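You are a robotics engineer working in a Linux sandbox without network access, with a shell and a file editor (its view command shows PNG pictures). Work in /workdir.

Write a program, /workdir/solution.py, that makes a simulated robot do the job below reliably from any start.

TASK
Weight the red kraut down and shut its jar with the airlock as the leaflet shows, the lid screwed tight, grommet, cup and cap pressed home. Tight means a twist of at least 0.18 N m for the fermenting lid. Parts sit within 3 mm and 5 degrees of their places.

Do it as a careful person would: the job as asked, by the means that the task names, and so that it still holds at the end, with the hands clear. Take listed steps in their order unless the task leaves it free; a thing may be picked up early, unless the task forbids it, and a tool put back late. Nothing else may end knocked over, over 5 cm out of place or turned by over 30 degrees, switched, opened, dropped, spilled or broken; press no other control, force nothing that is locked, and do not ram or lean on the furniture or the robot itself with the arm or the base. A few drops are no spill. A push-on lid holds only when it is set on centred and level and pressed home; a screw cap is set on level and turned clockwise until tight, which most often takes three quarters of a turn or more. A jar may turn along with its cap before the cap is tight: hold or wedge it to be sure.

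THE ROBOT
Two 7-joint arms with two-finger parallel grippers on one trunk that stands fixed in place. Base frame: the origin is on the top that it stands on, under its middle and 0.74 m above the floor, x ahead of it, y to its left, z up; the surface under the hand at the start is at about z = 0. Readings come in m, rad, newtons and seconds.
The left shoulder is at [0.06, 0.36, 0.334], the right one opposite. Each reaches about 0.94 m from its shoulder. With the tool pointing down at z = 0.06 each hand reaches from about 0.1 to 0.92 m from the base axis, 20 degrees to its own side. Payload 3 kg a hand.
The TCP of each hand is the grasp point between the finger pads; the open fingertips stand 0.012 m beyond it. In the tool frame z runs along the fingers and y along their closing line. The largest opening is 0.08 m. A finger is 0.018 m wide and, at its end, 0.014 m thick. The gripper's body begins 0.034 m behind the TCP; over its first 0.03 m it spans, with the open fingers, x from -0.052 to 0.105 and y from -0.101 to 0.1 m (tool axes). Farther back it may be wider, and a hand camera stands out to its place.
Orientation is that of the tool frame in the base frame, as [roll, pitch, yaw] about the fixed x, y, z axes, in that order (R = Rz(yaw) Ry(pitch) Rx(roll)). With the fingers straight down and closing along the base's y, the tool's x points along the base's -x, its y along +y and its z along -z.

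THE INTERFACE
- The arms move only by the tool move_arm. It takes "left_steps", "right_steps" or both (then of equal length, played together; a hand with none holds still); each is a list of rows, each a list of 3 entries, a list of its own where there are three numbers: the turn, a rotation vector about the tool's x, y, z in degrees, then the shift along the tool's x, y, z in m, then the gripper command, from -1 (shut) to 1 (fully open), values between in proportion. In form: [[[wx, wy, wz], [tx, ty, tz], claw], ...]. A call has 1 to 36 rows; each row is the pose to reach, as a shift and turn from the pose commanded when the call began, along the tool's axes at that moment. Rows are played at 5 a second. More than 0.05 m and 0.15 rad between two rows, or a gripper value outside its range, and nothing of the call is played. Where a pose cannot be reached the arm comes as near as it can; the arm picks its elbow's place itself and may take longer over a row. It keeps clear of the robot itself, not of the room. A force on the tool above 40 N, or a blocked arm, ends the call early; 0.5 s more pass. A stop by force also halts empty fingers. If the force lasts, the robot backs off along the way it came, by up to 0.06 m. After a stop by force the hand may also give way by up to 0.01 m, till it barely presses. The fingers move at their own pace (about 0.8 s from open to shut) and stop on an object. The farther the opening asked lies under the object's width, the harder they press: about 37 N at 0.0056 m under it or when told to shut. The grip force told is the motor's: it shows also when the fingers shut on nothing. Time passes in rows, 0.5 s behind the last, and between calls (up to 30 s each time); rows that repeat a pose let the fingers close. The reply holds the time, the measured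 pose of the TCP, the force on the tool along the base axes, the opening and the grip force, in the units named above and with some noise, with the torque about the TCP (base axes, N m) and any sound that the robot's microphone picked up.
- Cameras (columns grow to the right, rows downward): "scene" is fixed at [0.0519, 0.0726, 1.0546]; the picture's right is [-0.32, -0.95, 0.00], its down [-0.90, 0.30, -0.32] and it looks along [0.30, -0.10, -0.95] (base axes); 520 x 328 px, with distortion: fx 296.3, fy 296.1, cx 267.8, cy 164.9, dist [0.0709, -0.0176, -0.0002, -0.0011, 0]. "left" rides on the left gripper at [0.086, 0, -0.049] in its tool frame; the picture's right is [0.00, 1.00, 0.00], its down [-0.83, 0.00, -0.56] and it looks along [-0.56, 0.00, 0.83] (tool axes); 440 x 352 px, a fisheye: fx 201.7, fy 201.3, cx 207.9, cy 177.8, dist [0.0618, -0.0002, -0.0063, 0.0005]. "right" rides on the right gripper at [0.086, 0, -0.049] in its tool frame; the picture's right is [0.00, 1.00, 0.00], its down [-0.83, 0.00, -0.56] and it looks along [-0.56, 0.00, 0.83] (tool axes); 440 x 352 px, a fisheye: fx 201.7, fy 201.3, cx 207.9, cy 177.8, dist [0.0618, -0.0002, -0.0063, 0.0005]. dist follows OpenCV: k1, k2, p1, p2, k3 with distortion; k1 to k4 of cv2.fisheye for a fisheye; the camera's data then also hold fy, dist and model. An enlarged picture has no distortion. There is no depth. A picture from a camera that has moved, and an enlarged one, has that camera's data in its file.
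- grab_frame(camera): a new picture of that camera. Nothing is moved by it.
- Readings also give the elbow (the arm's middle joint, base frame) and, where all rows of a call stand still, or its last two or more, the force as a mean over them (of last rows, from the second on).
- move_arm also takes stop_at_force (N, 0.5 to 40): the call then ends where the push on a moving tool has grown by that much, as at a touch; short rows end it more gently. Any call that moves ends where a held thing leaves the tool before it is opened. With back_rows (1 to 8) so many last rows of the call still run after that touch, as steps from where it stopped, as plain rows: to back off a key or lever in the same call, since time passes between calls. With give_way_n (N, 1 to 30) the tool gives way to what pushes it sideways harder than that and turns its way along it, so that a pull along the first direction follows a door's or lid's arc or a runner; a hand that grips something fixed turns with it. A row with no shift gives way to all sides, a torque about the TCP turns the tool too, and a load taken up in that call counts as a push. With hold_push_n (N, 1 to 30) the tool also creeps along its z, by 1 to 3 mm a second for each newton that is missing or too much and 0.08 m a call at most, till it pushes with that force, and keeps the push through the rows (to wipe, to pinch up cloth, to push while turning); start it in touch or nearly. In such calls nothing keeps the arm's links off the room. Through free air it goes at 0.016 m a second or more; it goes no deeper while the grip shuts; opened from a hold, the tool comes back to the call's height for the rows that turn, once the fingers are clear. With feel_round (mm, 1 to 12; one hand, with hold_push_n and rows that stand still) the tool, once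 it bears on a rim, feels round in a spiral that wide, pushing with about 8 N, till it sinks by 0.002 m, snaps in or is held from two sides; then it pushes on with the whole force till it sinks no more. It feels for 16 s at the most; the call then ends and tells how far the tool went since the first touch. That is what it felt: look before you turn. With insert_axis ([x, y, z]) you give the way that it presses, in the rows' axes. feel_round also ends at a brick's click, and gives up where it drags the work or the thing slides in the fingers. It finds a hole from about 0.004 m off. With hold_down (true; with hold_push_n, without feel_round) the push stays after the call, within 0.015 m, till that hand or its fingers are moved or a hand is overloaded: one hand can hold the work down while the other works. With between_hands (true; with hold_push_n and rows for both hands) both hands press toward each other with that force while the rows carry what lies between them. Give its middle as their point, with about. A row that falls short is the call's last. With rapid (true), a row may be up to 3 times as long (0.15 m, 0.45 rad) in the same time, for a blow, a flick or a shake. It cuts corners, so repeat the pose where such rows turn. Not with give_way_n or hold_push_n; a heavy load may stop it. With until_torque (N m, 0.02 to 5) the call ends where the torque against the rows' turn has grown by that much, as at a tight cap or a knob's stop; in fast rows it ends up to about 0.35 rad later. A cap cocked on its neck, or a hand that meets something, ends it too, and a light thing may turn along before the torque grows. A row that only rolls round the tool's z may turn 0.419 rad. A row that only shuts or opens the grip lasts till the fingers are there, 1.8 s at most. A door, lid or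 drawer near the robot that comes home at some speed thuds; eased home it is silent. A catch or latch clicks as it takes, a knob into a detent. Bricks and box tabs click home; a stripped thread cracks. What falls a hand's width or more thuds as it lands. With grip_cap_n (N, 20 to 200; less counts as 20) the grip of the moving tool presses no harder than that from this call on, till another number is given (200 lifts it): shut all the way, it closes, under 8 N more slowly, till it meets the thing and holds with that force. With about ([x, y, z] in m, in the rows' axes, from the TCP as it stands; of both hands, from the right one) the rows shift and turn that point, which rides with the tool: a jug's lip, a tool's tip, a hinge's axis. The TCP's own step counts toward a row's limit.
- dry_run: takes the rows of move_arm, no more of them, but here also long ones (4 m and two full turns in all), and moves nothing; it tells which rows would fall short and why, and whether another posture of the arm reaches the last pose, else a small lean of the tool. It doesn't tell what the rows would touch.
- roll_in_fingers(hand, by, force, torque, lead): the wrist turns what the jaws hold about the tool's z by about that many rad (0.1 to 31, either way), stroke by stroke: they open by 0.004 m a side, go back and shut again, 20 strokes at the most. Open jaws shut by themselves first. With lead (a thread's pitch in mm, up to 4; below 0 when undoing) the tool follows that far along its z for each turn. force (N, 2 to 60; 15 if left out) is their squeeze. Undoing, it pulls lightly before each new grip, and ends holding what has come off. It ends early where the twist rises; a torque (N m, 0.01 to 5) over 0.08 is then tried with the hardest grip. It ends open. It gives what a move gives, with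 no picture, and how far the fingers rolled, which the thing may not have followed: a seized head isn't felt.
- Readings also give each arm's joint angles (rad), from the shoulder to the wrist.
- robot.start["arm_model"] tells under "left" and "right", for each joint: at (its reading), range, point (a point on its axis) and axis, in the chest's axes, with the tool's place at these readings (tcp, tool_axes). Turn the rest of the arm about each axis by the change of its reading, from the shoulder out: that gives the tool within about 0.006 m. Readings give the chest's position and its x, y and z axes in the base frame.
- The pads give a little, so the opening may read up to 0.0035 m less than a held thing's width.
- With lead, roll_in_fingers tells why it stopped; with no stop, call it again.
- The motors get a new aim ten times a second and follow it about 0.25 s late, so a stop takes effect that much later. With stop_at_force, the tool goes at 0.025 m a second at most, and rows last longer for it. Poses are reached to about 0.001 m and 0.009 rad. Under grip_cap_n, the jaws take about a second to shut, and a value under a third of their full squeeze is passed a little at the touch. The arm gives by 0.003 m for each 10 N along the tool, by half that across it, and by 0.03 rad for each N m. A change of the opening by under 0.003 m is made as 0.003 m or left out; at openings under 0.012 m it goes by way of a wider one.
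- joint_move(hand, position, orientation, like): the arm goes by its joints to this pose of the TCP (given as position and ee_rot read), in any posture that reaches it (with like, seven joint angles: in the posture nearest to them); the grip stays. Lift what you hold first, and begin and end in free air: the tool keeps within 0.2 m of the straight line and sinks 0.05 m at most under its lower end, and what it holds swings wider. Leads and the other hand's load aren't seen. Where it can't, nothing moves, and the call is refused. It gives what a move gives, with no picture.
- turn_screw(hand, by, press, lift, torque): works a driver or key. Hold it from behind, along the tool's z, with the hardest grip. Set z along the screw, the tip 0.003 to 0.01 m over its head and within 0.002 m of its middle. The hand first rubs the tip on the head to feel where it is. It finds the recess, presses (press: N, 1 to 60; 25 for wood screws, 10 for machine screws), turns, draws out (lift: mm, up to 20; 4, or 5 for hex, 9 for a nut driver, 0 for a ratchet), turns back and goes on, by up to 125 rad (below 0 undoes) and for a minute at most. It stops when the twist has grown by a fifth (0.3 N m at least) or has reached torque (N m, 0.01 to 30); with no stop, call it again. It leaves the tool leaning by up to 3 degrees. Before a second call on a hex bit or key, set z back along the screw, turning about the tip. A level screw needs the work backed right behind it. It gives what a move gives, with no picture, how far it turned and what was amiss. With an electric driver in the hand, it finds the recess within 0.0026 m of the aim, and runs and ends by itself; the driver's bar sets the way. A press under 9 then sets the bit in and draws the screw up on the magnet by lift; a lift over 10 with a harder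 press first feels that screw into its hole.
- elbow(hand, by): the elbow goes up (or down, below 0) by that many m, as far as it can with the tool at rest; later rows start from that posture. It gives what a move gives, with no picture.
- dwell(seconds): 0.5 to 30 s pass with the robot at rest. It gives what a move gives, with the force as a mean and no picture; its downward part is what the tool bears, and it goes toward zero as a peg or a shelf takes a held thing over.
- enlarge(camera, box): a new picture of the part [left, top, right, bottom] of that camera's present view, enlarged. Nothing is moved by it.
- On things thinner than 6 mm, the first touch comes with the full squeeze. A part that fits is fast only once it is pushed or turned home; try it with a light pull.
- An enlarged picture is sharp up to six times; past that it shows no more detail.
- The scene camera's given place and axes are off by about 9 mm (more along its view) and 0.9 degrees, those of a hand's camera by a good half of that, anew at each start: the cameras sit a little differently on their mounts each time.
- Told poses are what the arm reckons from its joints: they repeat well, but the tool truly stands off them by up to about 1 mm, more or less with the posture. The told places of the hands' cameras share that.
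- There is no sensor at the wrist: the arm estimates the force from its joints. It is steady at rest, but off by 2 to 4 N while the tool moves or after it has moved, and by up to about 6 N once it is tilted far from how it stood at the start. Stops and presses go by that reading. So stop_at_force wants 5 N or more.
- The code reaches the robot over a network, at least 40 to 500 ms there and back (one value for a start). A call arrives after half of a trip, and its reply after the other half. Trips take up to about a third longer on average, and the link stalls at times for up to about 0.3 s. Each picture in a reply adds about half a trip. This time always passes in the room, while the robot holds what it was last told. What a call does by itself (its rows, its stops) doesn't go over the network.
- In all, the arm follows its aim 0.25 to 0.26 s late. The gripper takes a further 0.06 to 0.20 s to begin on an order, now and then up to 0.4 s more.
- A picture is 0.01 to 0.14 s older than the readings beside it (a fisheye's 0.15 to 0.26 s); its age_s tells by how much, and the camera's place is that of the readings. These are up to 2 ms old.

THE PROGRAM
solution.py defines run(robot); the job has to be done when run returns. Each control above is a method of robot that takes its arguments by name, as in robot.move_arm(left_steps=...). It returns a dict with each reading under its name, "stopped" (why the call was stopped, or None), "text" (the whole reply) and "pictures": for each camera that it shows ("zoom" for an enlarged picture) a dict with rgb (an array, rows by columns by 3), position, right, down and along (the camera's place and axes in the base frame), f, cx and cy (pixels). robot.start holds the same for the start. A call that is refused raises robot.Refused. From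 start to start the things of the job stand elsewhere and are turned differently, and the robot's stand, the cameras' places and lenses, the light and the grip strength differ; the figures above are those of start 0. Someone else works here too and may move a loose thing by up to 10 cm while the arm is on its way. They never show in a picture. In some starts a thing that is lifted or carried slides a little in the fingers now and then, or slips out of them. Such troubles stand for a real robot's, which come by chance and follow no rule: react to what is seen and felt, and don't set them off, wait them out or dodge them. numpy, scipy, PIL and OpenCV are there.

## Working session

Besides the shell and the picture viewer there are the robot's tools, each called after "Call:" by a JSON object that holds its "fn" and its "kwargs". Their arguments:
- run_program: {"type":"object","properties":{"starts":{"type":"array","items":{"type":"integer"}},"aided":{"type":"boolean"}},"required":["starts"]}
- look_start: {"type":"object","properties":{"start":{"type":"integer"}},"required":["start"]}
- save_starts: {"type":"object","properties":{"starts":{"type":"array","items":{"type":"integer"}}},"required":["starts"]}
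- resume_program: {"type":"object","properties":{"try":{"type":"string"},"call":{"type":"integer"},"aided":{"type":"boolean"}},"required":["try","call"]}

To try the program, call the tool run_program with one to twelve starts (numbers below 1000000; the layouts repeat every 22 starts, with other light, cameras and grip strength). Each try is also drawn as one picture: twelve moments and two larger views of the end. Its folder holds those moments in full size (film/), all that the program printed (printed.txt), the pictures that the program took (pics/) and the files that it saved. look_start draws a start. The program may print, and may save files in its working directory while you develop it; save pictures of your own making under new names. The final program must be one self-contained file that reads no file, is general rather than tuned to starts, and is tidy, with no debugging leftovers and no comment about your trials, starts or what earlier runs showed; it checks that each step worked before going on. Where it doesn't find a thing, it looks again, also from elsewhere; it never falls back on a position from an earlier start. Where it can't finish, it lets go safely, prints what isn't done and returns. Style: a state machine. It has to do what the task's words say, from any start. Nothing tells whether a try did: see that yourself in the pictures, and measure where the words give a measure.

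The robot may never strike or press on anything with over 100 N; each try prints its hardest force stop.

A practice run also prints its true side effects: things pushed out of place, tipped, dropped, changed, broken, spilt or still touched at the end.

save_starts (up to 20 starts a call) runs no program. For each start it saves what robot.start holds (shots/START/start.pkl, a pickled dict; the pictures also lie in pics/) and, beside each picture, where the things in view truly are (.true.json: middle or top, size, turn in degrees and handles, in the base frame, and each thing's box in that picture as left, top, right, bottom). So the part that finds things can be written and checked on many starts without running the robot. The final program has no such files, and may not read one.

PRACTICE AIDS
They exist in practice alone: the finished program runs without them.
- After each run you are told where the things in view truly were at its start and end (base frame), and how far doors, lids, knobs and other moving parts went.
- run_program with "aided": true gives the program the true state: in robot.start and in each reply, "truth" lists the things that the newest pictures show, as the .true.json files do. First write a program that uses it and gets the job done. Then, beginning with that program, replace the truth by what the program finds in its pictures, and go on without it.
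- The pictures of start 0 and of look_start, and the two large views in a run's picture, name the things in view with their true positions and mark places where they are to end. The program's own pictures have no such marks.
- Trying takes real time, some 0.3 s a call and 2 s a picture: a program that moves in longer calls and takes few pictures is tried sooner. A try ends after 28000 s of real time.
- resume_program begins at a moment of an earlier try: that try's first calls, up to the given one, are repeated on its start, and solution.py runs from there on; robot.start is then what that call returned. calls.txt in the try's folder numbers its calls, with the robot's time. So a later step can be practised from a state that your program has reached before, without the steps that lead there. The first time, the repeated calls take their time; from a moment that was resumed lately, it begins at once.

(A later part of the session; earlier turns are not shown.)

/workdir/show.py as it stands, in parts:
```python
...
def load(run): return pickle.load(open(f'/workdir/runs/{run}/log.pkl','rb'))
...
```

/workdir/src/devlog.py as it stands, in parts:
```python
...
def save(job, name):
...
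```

Call:
{"fn": "run_program", "kwargs": {"starts": [20,21,100,101,102,103,104,106,110,111], "aided": false}}

```text
start 20: the program ran to its end; ended at 1165 s after 626 calls; force stops 0; side effects: none; picture: runs/055_start20/film.png
truly, at the start (base frame, m): kraut jar middle [0.207, -0.006, 0.061], turned -172.0 degrees; packing disc middle [0.167, 0.193, 0.025], turned -145.0 degrees; pickling weight middle [0.25, 0.344, 0.024], turned -122.0 degrees; jar seal middle [0.39, 0.121, 0.015], turned 80.0 degrees; airlock bell middle [0.407, -0.101, 0.009], turned 0.0 degrees; fermenting lid middle [0.261, -0.149, 0.03], turned 80.0 degrees; rubber grommet middle [0.348, -0.293, 0.02], turned -98.0 degrees; airlock cup middle [0.366, -0.242, 0.028], turned -22.0 degrees; airlock cap middle [0.404, -0.318, 0.023], turned 98.0 degrees; kraut jar leaflet middle [0.574, -0.001, 0.133], turned -90.0 degrees; kraut jar parts board middle [0.315, -0.23, 0.015], turned -90.0 degrees; kraut jar parts board middle [0.315, 0.23, 0.005], turned -90.0 degrees
truly, at the end (base frame, m): kraut jar middle [0.209, -0.006, 0.061], turned -172.0 degrees; packing disc middle [0.209, -0.004, 0.103], turned -77.0 degrees; airlock bell middle [0.209, -0.006, 0.191], turned 59.0 degrees; fermenting lid middle [0.209, -0.006, 0.128], turned -138.0 degrees; rubber grommet middle [0.209, -0.006, 0.148], turned -27.0 degrees; airlock cup middle [0.209, -0.006, 0.174], turned -19.0 degrees; airlock cap middle [0.209, -0.006, 0.204], turned 143.0 degrees; blue t-shirt middle [0.285, -0.566, 0.028], its own corners (two of the hem, then the upper outer ends) [[0.222, -0.548, 0.002], [0.251, -0.635, 0.002], [0.281, -0.662, 0.001], [0.241, -0.484, 0.001]], the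 middle of its top edge [0.385, -0.587, 0.002], 20% lying open; kraut jar parts board middle [0.315, -0.23, 0.015], turned -90.0 degrees; kraut jar parts board middle [0.315, 0.23, 0.005], turned -90.0 degrees
Done: the kraut is weighted down and the jar is shut with its airlock.

start 21: the program ran to its end; ended at 880 s after 630 calls; force stops 0; side effects: none; picture: runs/055_start21/film.png
truly, at the start (base frame, m): kraut jar middle [0.338, 0.001, 0.061], turned -72.0 degrees; packing disc middle [0.221, 0.16, 0.025], turned 151.0 degrees; pickling weight middle [0.264, 0.355, 0.021], turned -98.0 degrees; jar seal middle [0.395, 0.19, 0.015], turned -90.0 degrees; airlock bell middle [0.26, -0.351, 0.019], turned -176.0 degrees; fermenting lid middle [0.316, -0.266, 0.03], turned -95.0 degrees; rubber grommet middle [0.436, -0.379, 0.01], turned -72.0 degrees; airlock cup middle [0.434, -0.127, 0.028], turned -25.0 degrees; airlock cap middle [0.416, -0.231, 0.023], turned 93.0 degrees; kraut jar leaflet middle [0.586, 0.036, 0.133], turned -91.0 degrees; blue t-shirt middle [0.285, -0.566, 0.028], its own corners (two of the hem, then the upper outer ends) [[0.222, -0.548, 0.002], [0.251, -0.635, 0.002], [0.281, -0.662, 0.001], [0.241, -0.484, 0.001]], the middle of its top edge [0.385, -0.587, 0.002], 20% lying open; kraut jar parts board middle [0.313, -0.227, 0.015], turned -89.0 degrees
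truly, at the end (base frame, m): kraut jar middle [0.339, 0.001, 0.061], turned -71.0 degrees; packing disc middle [0.338, 0.001, 0.103], turned 107.0 degrees; pickling weight middle [0.339, 0.001, 0.106], turned -7.0 degrees; airlock bell middle [0.339, 0.0, 0.191], turned 169.0 degrees; fermenting lid middle [0.339, 0.001, 0.129], turned 124.0 degrees; rubber grommet middle [0.339, 0.001, 0.149], turned -8.0 degrees; airlock cup middle [0.339, 0.001, 0.174], turned -76.0 degrees; airlock cap middle [0.339, 0.001, 0.204], turned 138.0 degrees; blue t-shirt middle [0.285, -0.566, 0.028], its own corners (two of the hem, then the upper outer ends) [[0.222, -0.548, 0.002], [0.251, -0.635, 0.002], [0.281, -0.662, 0.001], [0.241, -0.484, 0.001]], the middle of its top edge [0.385, -0.587, 0.002], 20% lying open; kraut jar parts board middle [0.315, 0.23, 0.005], turned -90.0 degrees
Done: the kraut is weighted down and the jar is shut with its airlock.

start 100: the program ran to its end; ended at 1175 s after 824 calls; force stops 0; side effects: none; picture: runs/055_start100/film.png
truly, at the start (base frame, m): kraut jar middle [0.275, 0.05, 0.061], turned -90.0 degrees; packing disc middle [0.216, 0.181, 0.025], turned -116.0 degrees; pickling weight middle [0.344, 0.352, 0.024], turned -159.0 degrees; jar seal middle [0.395, 0.24, 0.015], turned -90.0 degrees; airlock bell middle [0.417, -0.217, 0.029], turned -114.0 degrees; fermenting lid middle [0.24, -0.15, 0.03], turned -90.0 degrees; rubber grommet middle [0.353, -0.243, 0.02], turned -30.0 degrees; airlock cup middle [0.363, -0.188, 0.028], turned -79.0 degrees; airlock cap middle [0.379, -0.075, 0.023], turned 91.0 degrees; kraut jar leaflet middle [0.584, 0.06, 0.133], turned -89.0 degrees; kraut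 jar parts board middle [0.315, -0.18, 0.015], turned -90.0 degrees
truly, at the end (base frame, m): kraut jar middle [0.276, 0.05, 0.061], turned -92.0 degrees; packing disc middle [0.276, 0.05, 0.103], turned -145.0 degrees; pickling weight middle [0.275, 0.051, 0.106], turned -101.0 degrees; airlock bell middle [0.275, 0.05, 0.191], turned -75.0 degrees; fermenting lid middle [0.276, 0.05, 0.128], turned 114.0 degrees; rubber grommet middle [0.276, 0.05, 0.149], turned -41.0 degrees; airlock cup middle [0.276, 0.05, 0.174], turned -30.0 degrees; airlock cap middle [0.276, 0.05, 0.204], turned 72.0 degrees; blue t-shirt middle [0.285, -0.516, 0.028], its own corners (two of the hem, then the upper outer ends) [[0.222, -0.498, 0.002], [0.251, -0.585, 0.002], [0.281, -0.612, 0.001], [0.241, -0.434, 0.001]], the middle of its top edge [0.385, -0.537, 0.002], 20% lying open; kraut jar parts board middle [0.315, 0.28, 0.005], turned -90.0 degrees
cap: it slipped out of the fingers
cap: there is no room to grip it
cap: there is no room to grip it
cap: there is no room to grip it
cap: there is no room to grip it
cap: there is no room to grip it
cap: there is no room to grip it
cap: there is no room to grip it
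cap: there is no room to grip it
cap: there is no room to grip it
cap: there is no room to grip it
cap: there is no room to grip it
cap: there is no room to grip it
Done: the kraut is weighted down and the jar is shut with its airlock.

start 101: the program ran to its end; ended at 908 s after 599 calls; force stops 0; side effects: none; picture: runs/055_start101/film.png
truly, at the start (base frame, m): kraut jar middle [0.346, -0.001, 0.061], turned -68.0 degrees; packing disc middle [0.171, 0.188, 0.025], turned 23.0 degrees; pickling weight middle [0.343, 0.322, 0.024], turned -128.0 degrees; jar seal middle [0.395, 0.19, 0.015], turned -90.0 degrees; airlock bell middle [0.377, -0.131, 0.029], turned -108.0 degrees; fermenting lid middle [0.265, -0.192, 0.03], turned 9.0 degrees; rubber grommet middle [0.275, -0.296, 0.02], turned -177.0 degrees; airlock cup middle [0.433, -0.135, 0.028], turned 146.0 degrees; airlock cap middle [0.422, -0.244, 0.023], turned -86.0 degrees; kraut jar leaflet middle [0.579, 0.052, 0.133], turned -89.0 degrees; kraut jar parts board middle [0.315, -0.23, 0.015], turned -90.0 degrees; blue t-shirt middle [0.285, -0.566, 0.028], its own corners (two of the hem, then the upper outer ends) [[0.222, -0.548, 0.002], [0.251, -0.635, 0.002], [0.281, -0.662, 0.001], [0.241, -0.484, 0.001]], the middle of its top edge [0.385, -0.587, 0.002], 20% lying open
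truly, at the end (base frame, m): kraut jar middle [0.347, -0.002, 0.061], turned -67.0 degrees; packing disc middle [0.346, -0.001, 0.103], turned -54.0 degrees; pickling weight middle [0.346, 0.0, 0.106], turned -177.0 degrees; airlock bell middle [0.346, -0.001, 0.191], turned -93.0 degrees; fermenting lid middle [0.347, -0.002, 0.128], turned -159.0 degrees; rubber grommet middle [0.347, -0.002, 0.149], turned -158.0 degrees; airlock cup middle [0.347, -0.002, 0.174], turned -99.0 degrees; airlock cap middle [0.347, -0.002, 0.204], turned -66.0 degrees; blue t-shirt middle [0.285, -0.566, 0.028], its own corners (two of the hem, then the upper outer ends) [[0.222, -0.548, 0.002], [0.251, -0.635, 0.002], [0.281, -0.662, 0.001], [0.241, -0.484, 0.001]], the middle of its top edge [0.385, -0.587, 0.002], 20% lying open; kraut jar parts board middle [0.315, 0.23, 0.005], turned -90.0 degrees; kraut jar parts board middle [0.315, -0.23, 0.015], turned -90.0 degrees
Done: the kraut is weighted down and the jar is shut with its airlock.

start 102: the program ran to its end; ended at 939 s after 664 calls; force stops 0; side effects: none; picture: runs/055_start102/film.png
truly, at the start (base frame, m): kraut jar middle [0.257, -0.108, 0.061], turned -90.0 degrees; packing disc middle [0.362, 0.226, 0.025], turned -27.0 degrees; pickling weight middle [0.214, 0.227, 0.024], turned -71.0 degrees; jar seal middle [0.352, 0.036, 0.015], turned 2.0 degrees; airlock bell middle [0.416, -0.237, 0.029], turned 93.0 degrees; fermenting lid middle [0.288, -0.241, 0.03], turned 89.0 degrees; rubber grommet middle [0.285, -0.408, 0.02], turned -123.0 degrees; airlock cup middle [0.569, -0.413, 0.017], turned -177.0 degrees; airlock cap middle [0.361, -0.346, 0.023], turned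 -146.0 degrees; kraut jar leaflet middle [0.582, -0.16, 0.133], turned -88.0 degrees; blue t-shirt middle [0.285, -0.666, 0.028], its own corners (two of the hem, then the upper outer ends) [[0.222, -0.648, 0.002], [0.251, -0.735, 0.002], [0.281, -0.762, 0.001], [0.241, -0.584, 0.001]], the middle of its top edge [0.385, -0.687, 0.002], 20% lying open; kraut jar parts board middle [0.315, -0.33, 0.015], turned -90.0 degrees; kraut jar parts board middle [0.315, 0.13, 0.005], turned -90.0 degrees
truly, at the end (base frame, m): kraut jar middle [0.257, -0.109, 0.061], turned -90.0 degrees; airlock bell middle [0.258, -0.109, 0.191], turned 103.0 degrees; fermenting lid middle [0.257, -0.109, 0.128], turned -104.0 degrees; rubber grommet middle [0.257, -0.109, 0.149], turned 130.0 degrees; airlock cup middle [0.257, -0.109, 0.174], turned -36.0 degrees; airlock cap middle [0.257, -0.109, 0.204], turned -116.0 degrees; kraut jar parts board middle [0.315, -0.33, 0.015], turned -90.0 degrees; blue t-shirt middle [0.285, -0.666, 0.028], its own corners (two of the hem, then the upper outer ends) [[0.222, -0.648, 0.002], [0.251, -0.735, 0.002], [0.281, -0.762, 0.001], [0.241, -0.584, 0.001]], the middle of its top edge [0.385, -0.687, 0.002], 20% lying open
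Done: the kraut is weighted down and the jar is shut with its airlock.

start 103: the program ran to its end; ended at 1068 s after 705 calls; force stops 0; side effects: none; picture: runs/055_start103/film.png
truly, at the start (base frame, m): kraut jar middle [0.289, -0.025, 0.061], turned -99.0 degrees; packing disc middle [0.173, 0.256, 0.025], turned 166.0 degrees; pickling weight middle [0.383, 0.208, 0.024], turned -69.0 degrees; jar seal middle [0.381, 0.343, 0.015], turned 102.0 degrees; airlock bell middle [0.387, -0.131, 0.029], turned -93.0 degrees; fermenting lid middle [0.256, -0.313, 0.03], turned -18.0 degrees; rubber grommet middle [0.438, -0.174, 0.02], turned 124.0 degrees; airlock cup middle [0.324, -0.155, 0.028], turned 138.0 degrees; airlock cap middle [0.386, -0.339, 0.023], turned -141.0 degrees; kraut jar leaflet middle [0.583, -0.046, 0.133], turned -92.0 degrees; kraut jar parts board middle [0.314, -0.233, 0.015], turned -90.0 degrees
truly, at the end (base frame, m): kraut jar middle [0.291, -0.027, 0.061], turned -97.0 degrees; packing disc middle [0.291, -0.026, 0.103], turned -141.0 degrees; airlock bell middle [0.291, -0.027, 0.191], turned -73.0 degrees; fermenting lid middle [0.291, -0.027, 0.128], turned 83.0 degrees; rubber grommet middle [0.291, -0.027, 0.149], turned 125.0 degrees; airlock cup middle [0.291, -0.027, 0.174], turned -29.0 degrees; airlock cap middle [0.291, -0.027, 0.204], turned -72.0 degrees; blue t-shirt middle [0.285, -0.566, 0.028], its own corners (two of the hem, then the upper outer ends) [[0.222, -0.548, 0.002], [0.251, -0.635, 0.002], [0.281, -0.662, 0.001], [0.241, -0.484, 0.001]], the middle of its top edge [0.385, -0.587, 0.002], 20% lying open; kraut jar parts board middle [0.295, 0.278, 0.005],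 turned -86.0 degrees; kraut jar parts board middle [0.314, -0.233, 0.015], turned -90.0 degrees
Done: the kraut is weighted down and the jar is shut with its airlock.

start 104: the program ran to its end; ended at 1183 s after 857 calls; force stops 0; side effects: none; picture: runs/055_start104/film.png
truly, at the start (base frame, m): kraut jar middle [0.342, -0.111, 0.061], turned -15.0 degrees; pickling weight middle [0.321, 0.238, 0.024], turned -53.0 degrees; jar seal middle [0.365, 0.08, 0.015], turned -66.0 degrees; airlock bell middle [0.446, -0.431, 0.029], turned -176.0 degrees; fermenting lid middle [0.24, -0.3, 0.03], turned -90.0 degrees; rubber grommet middle [0.262, -0.434, 0.02], turned -68.0 degrees; airlock cup middle [0.364, -0.245, 0.028], turned -170.0 degrees; airlock cap middle [0.345, -0.418, 0.023], turned -96.0 degrees; kraut jar leaflet middle [0.577, -0.052, 0.133], turned -90.0 degrees; blue t-shirt middle [0.285, -0.666, 0.028], its own corners (two of the hem, then the upper outer ends) [[0.222, -0.648, 0.002], [0.251, -0.735, 0.002], [0.281, -0.762, 0.001], [0.241, -0.584, 0.001]], the middle of its top edge [0.385, -0.687, 0.002], 20% lying open; kraut jar parts board middle [0.315, -0.33, 0.015], turned -90.0 degrees
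truly, at the end (base frame, m): kraut jar middle [0.337, -0.126, 0.061], turned -30.0 degrees; packing disc middle [0.336, -0.127, 0.103], turned -79.0 degrees; pickling weight middle [0.336, -0.127, 0.106], turned -154.0 degrees; airlock bell middle [0.337, -0.126, 0.191], turned -126.0 degrees; fermenting lid middle [0.337, -0.126, 0.129], turned 95.0 degrees; rubber grommet middle [0.337, -0.126, 0.149], turned -27.0 degrees; airlock cup middle [0.337, -0.126, 0.174], turned -34.0 degrees; airlock cap middle [0.337, -0.126, 0.204], turned 138.0 degrees; kraut jar parts board middle [0.315, -0.33, 0.015], turned -90.0 degrees; blue t-shirt middle [0.285, -0.666, 0.028], its own corners (two of the hem, then the upper outer ends) [[0.222, -0.648, 0.002], [0.251, -0.735, 0.002], [0.281, -0.762, 0.001], [0.241, -0.584, 0.001]], the middle of its top edge [0.385, -0.687, 0.002], 20% lying open
lid: it is not where it was set
grommet: the fingers did not close on it
cup: the fingers met something on the way
cup: the fingers met something on the way
cup: the fingers met something on the way
cup: the fingers met something on the way
Done: the kraut is weighted down and the jar is shut with its airlock.

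start 106: the program ran to its end; ended at 840 s after 638 calls; force stops 0; side effects: none; picture: runs/055_start106/film.png
truly, at the start (base frame, m): kraut jar middle [0.279, 0.009, 0.061], turned -114.0 degrees; packing disc middle [0.243, 0.167, 0.025], turned -153.0 degrees; pickling weight middle [0.334, 0.309, 0.024], turned -58.0 degrees; jar seal middle [0.38, 0.194, 0.015], turned -86.0 degrees; airlock bell middle [0.405, -0.231, 0.029], turned 176.0 degrees; fermenting lid middle [0.253, -0.194, 0.03], turned 156.0 degrees; rubber grommet middle [0.263, -0.298, 0.02], turned -169.0 degrees; airlock cup middle [0.38, -0.148, 0.028], turned -171.0 degrees; airlock cap middle [0.447, -0.299, 0.023], turned -49.0 degrees; kraut jar leaflet middle [0.579, 0.055, 0.133], turned -89.0 degrees; kraut jar parts board middle [0.315, -0.23, 0.015], turned -90.0 degrees
truly, at the end (base frame, m): kraut jar middle [0.279, 0.007, 0.061], turned -114.0 degrees; airlock bell middle [0.279, 0.007, 0.191], turned -169.0 degrees; fermenting lid middle [0.279, 0.007, 0.129], turned 24.0 degrees; rubber grommet middle [0.279, 0.007, 0.149], turned -135.0 degrees; airlock cup middle [0.279, 0.007, 0.174], turned 42.0 degrees; airlock cap middle [0.279, 0.007, 0.204], turned 1.0 degrees; blue t-shirt middle [0.285, -0.566, 0.028], its own corners (two of the hem, then the upper outer ends) [[0.222, -0.548, 0.002], [0.251, -0.635, 0.002], [0.281, -0.662, 0.001], [0.241, -0.484, 0.001]], the middle of its top edge [0.385, -0.587, 0.002], 20% lying open; kraut jar parts board middle [0.315, -0.231, 0.015], turned -90.0 degrees; kraut jar parts board middle [0.298, 0.228, 0.005], turned -86.0 degrees
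grommet: the fingers did not close on it
Done: the kraut is weighted down and the jar is shut with its airlock.

start 110: the program ran to its end; ended at 1265 s after 720 calls; force stops 0; side effects: none; picture: runs/055_start110/film.png
truly, at the start (base frame, m): kraut jar middle [0.203, -0.033, 0.061], turned 104.0 degrees; packing disc middle [0.189, 0.237, 0.025], turned -22.0 degrees; pickling weight middle [0.391, 0.299, 0.024], turned 140.0 degrees; jar seal middle [0.381, 0.149, 0.015], turned 173.0 degrees; airlock bell middle [0.321, -0.121, 0.029], turned 38.0 degrees; fermenting lid middle [0.274, -0.221, 0.03], turned 113.0 degrees; rubber grommet middle [0.257, -0.387, 0.01], turned 78.0 degrees; airlock cup middle [0.391, -0.134, 0.028], turned -114.0 degrees; airlock cap middle [0.405, -0.231, 0.023], turned 75.0 degrees; kraut jar leaflet middle [0.57, 0.0, 0.133], turned -90.0 degrees; blue t-shirt middle [0.285, -0.566, 0.028], its own corners (two of the hem, then the upper outer ends) [[0.222, -0.548, 0.002], [0.251, -0.635, 0.002], [0.281, -0.662, 0.001], [0.241, -0.484, 0.001]], the middle of its top edge [0.385, -0.587, 0.002], 20% lying open
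truly, at the end (base frame, m): kraut jar middle [0.208, -0.039, 0.061], turned 115.0 degrees; pickling weight middle [0.206, -0.042, 0.106], turned -126.0 degrees; airlock bell middle [0.208, -0.038, 0.191], turned 113.0 degrees; fermenting lid middle [0.208, -0.039, 0.128], turned -37.0 degrees; rubber grommet middle [0.208, -0.039, 0.148], turned 120.0 degrees; airlock cup middle [0.208, -0.039, 0.174], turned 36.0 degrees; airlock cap middle [0.208, -0.039, 0.204], turned 74.0 degrees; blue t-shirt middle [0.285, -0.566, 0.028], its own corners (two of the hem, then the upper outer ends) [[0.222, -0.548, 0.002], [0.251, -0.635, 0.002], [0.281, -0.662, 0.001], [0.241, -0.484, 0.001]], the middle of its top edge [0.385, -0.587, 0.002], 20% lying open; kraut jar parts board middle [0.315, 0.23, 0.005], turned -90.0 degrees; kraut jar parts board middle [0.315, -0.23, 0.015], turned -90.0 degrees
grommet: it slipped out of the fingers
Done: the kraut is weighted down and the jar is shut with its airlock.

start 111: the program ran to its end; ended at 868 s after 624 calls; force stops 0; side effects: none; picture: runs/055_start111/film.png
truly, at the start (base frame, m): kraut jar middle [0.272, -0.041, 0.061], turned 98.0 degrees; packing disc middle [0.177, 0.197, 0.025], turned 3.0 degrees; pickling weight middle [0.278, 0.356, 0.021], turned 136.0 degrees; jar seal middle [0.376, 0.135, 0.015], turned 152.0 degrees; airlock bell middle [0.283, -0.312, 0.029], turned 122.0 degrees; fermenting lid middle [0.235, -0.216, 0.03], turned -89.0 degrees; rubber grommet middle [0.328, -0.31, 0.02], turned -25.0 degrees; airlock cup middle [0.434, -0.257, 0.028], turned -57.0 degrees; airlock cap middle [0.427, -0.324, 0.023], turned 166.0 degrees; kraut jar leaflet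 middle [0.582, 0.037, 0.133], turned -87.0 degrees; kraut jar parts board middle [0.311, -0.245, 0.015], turned -89.0 degrees; blue t-shirt middle [0.285, -0.566, 0.028], its own corners (two of the hem, then the upper outer ends) [[0.222, -0.548, 0.002], [0.251, -0.635, 0.002], [0.281, -0.662, 0.001], [0.241, -0.484, 0.001]], the middle of its top edge [0.385, -0.587, 0.002], 20% lying open
truly, at the end (base frame, m): kraut jar middle [0.272, -0.042, 0.061], turned 99.0 degrees; packing disc middle [0.272, -0.042, 0.103], turned -8.0 degrees; airlock bell middle [0.272, -0.042, 0.191], turned 167.0 degrees; fermenting lid middle [0.272, -0.042, 0.128], turned 93.0 degrees; rubber grommet middle [0.272, -0.042, 0.149], turned 5.0 degrees; airlock cup middle [0.272, -0.042, 0.174], turned -41.0 degrees; airlock cap middle [0.272, -0.042, 0.204], turned 161.0 degrees; blue t-shirt middle [0.285, -0.566, 0.028], its own corners (two of the hem, then the upper outer ends) [[0.222, -0.548, 0.002], [0.251, -0.635, 0.002], [0.281, -0.662, 0.001], [0.241, -0.484, 0.001]], the middle of its top edge [0.385, -0.587, 0.002], 20% lying open; kraut jar parts board middle [0.311, -0.245, 0.015], turned -89.0 degrees; kraut jar parts board middle [0.315, 0.23, 0.005], turned -90.0 degrees
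Done: the kraut is weighted down and the jar is shut with its airlock.
```

```bash
cd /workdir && cmp solution.py final_055.py && echo same && ls runs | grep 055 && ls runs/055_start100 runs/055_start100/film && head -5 runs/055_start100/calls.txt
```

```text
same
055_start100
055_start101
055_start102
055_start103
055_start104
055_start106
055_start110
055_start111
055_start20
055_start21
runs/055_start100:
calls.txt
film
film.png
pics
printed.txt
solution.py

runs/055_start100/film:
00_0s.png
01_33s.png
02_86s.png
03_125s.png
04_180s.png
05_252s.png
06_400s.png
07_556s.png
08_686s.png
09_805s.png
10_1005s.png
11_1175s.png
1 0.8 s move_arm
2 2.1 s move_arm
3 2.9 s move_arm
4 3.6 s move_arm
5 5.2 s joint_move
```

View /workdir/runs/055_start100/film.png

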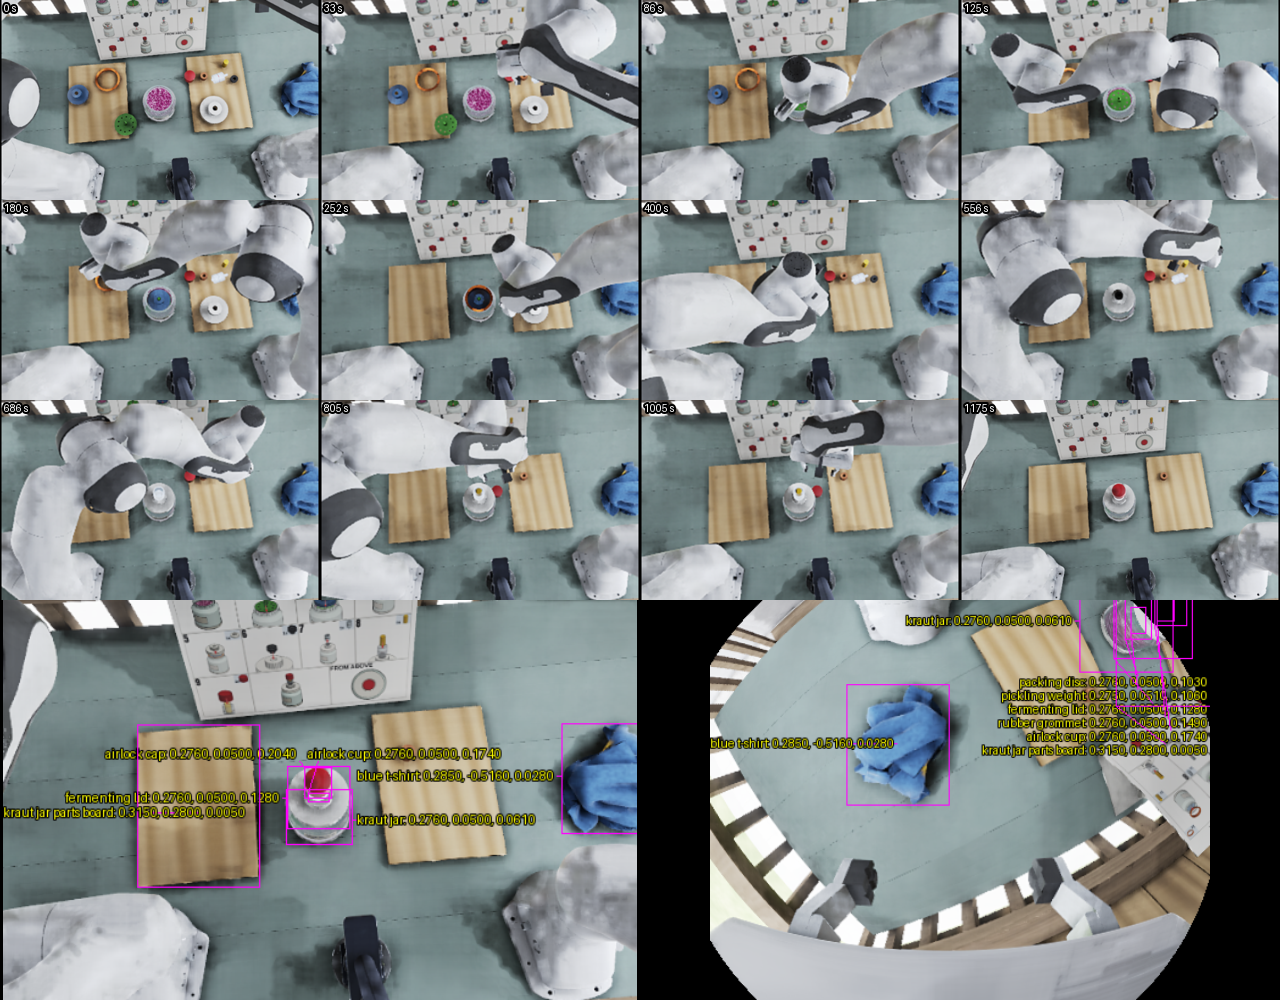

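View /workdir/runs/055_start104/film.png

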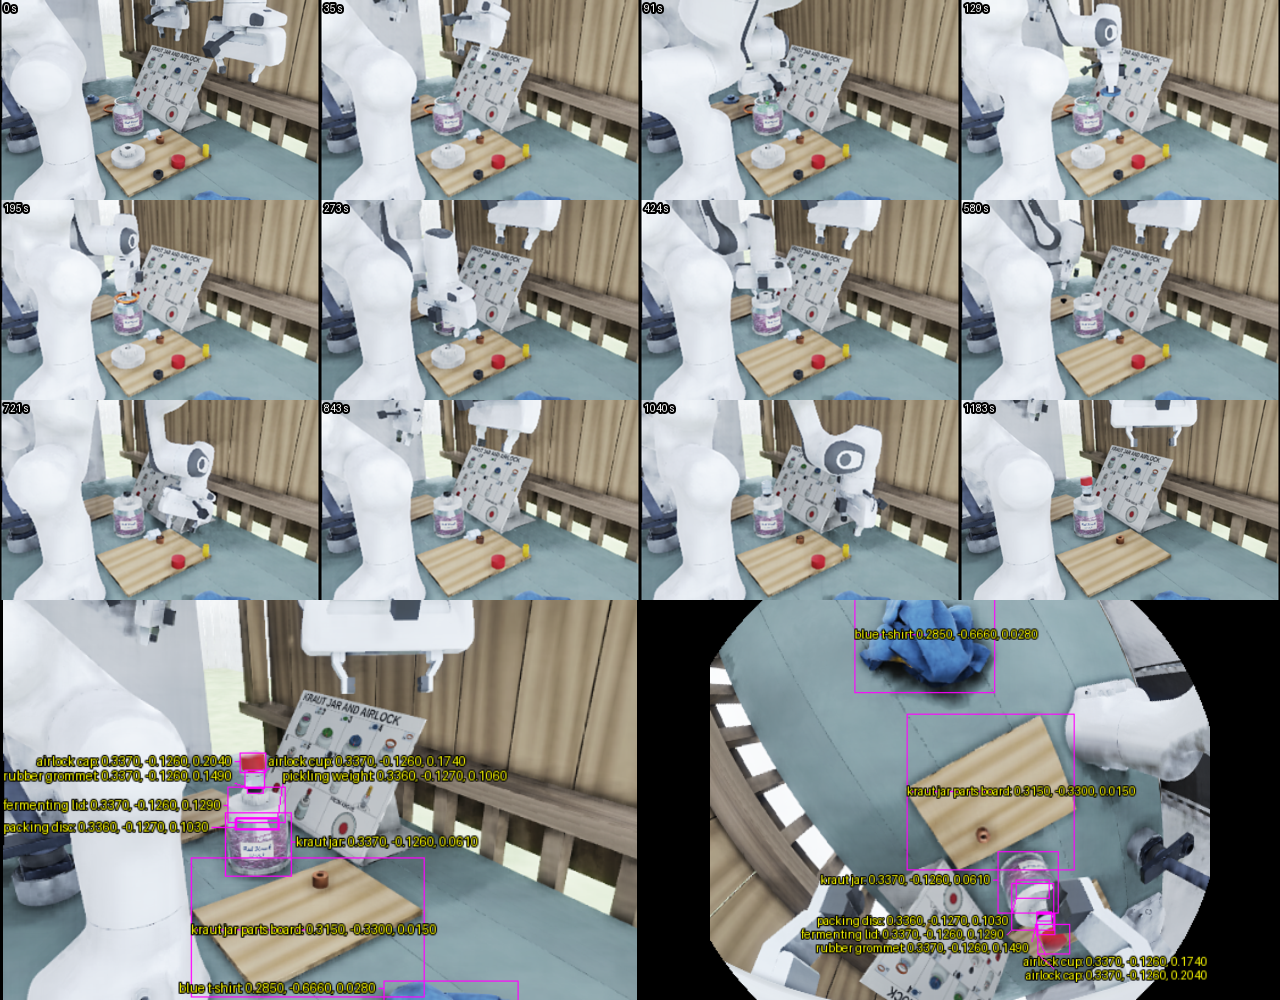

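```bash
cd /workdir && ls runs/055_start100/pics | tail -8; ls runs/055_start100/pics | wc -l; cat runs/055_start100/pics/$(ls runs/055_start100/pics | grep json | tail -1) | head -30
python3 - <<'E'
from PIL import Image, ImageDraw
import glob
S=[20,21,100,101,102,103,104,106,110,111]
out=Image.new('RGB',(4*400,3*260))
for i,s in enumerate(S):
    im=Image.open(sorted(glob.glob(f'runs/055_start{s}/film/*.png'))[-1]).convert('RGB')
    im=im.resize((400,260)); ImageDraw.Draw(im).text((4,4),str(s),fill='yellow')
    out.paste(im,(i%4*400,i//4*260))
out.save('/tmp/ends055.png')
E
```

```text
873_zoom.json
873_zoom.png
874_zoom.json
874_zoom.png
880_zoom.json
880_zoom.png
881_zoom.json
881_zoom.png
410
{"position": [0.3514, -0.0233, 0.3342], "right": [-0.7083, -0.7058, -0.0016], "down": [-0.5468, 0.5472, 0.6337], "along": [-0.4465, 0.4498, -0.7735], "f": 702.6, "cx": 223.4, "cy": 396.1, "age_s": 0.257}
```

View /tmp/ends055.png

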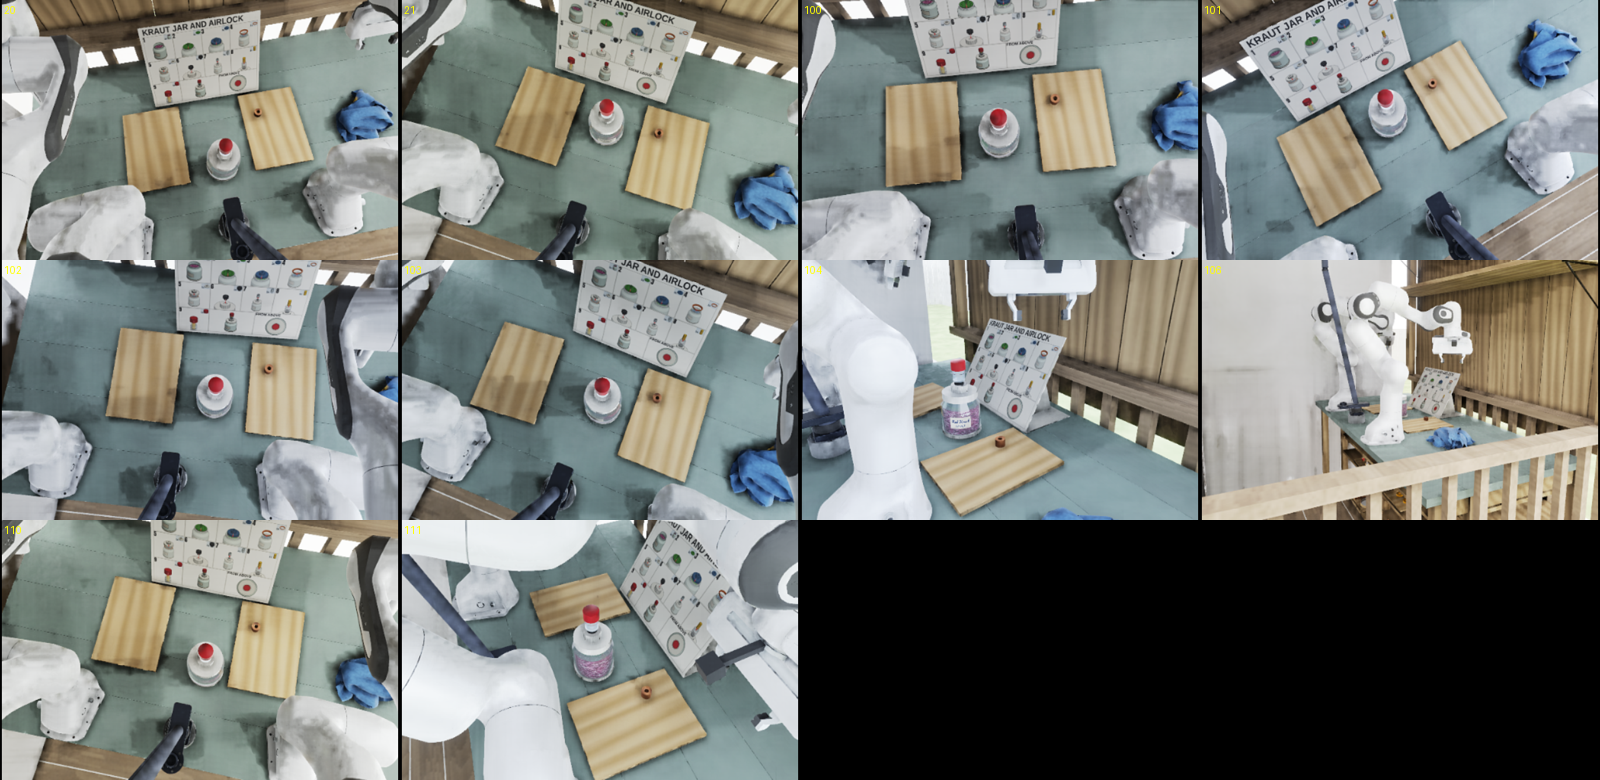

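```bash
cd /workdir && python3 - <<'E'
from PIL import Image, ImageDraw
import glob, json, numpy as np, cv2
S=[20,21,100,101,102,103,104,106,110,111]
J={20:(.207,-.006),21:(.338,.001),100:(.275,.05),101:(.346,-.001),102:(.257,-.108),103:(.289,-.025),104:(.342,-.111),106:(.279,.009),110:(.203,-.033),111:(.272,-.041)}
T=300
out=Image.new('RGB',(5*T,4*T))
for i,s in enumerate(S):
    fs=sorted(glob.glob(f'runs/055_start{s}/pics/*_zoom.png'))
    seal=None
    for f in fs:
        d=json.load(open(f[:-3]+'json')); v=np.array([*J[s],.115])-d['position']
        z=v@d['along']
        if z<=0: continue
        im=cv2.imread(f); h,w=im.shape[:2]
        u=d['cx']+d['f']*(v@d['right'])/z; r=d['cy']+d['f']*(v@d['down'])/z
        if abs(u-w/2)>w*.15 or abs(r-h/2)>h*.2: continue
        hsv=cv2.cvtColor(im,cv2.COLOR_BGR2HSV)
        blue=((hsv[...,0]>95)&(hsv[...,0]<125)&(hsv[...,1]>90)).mean()
        orange=((hsv[...,0]>5)&(hsv[...,0]<20)&(hsv[...,1]>150)).mean()
        if blue>.03 and orange>.015 and d['along'][2]<-.6: seal=f
    for k,f in enumerate((seal,fs[-3])):
        if not f: continue
        im=Image.open(f).convert('RGB').resize((T,T)); ImageDraw.Draw(im).text((4,4),f'{s} {f[-12:-9]}',fill='yellow')
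        out.paste(im,(i%5*T,(i//5*2+k)*T))
out.save('/tmp/close055.png')
E
```

```text
(no output)
```

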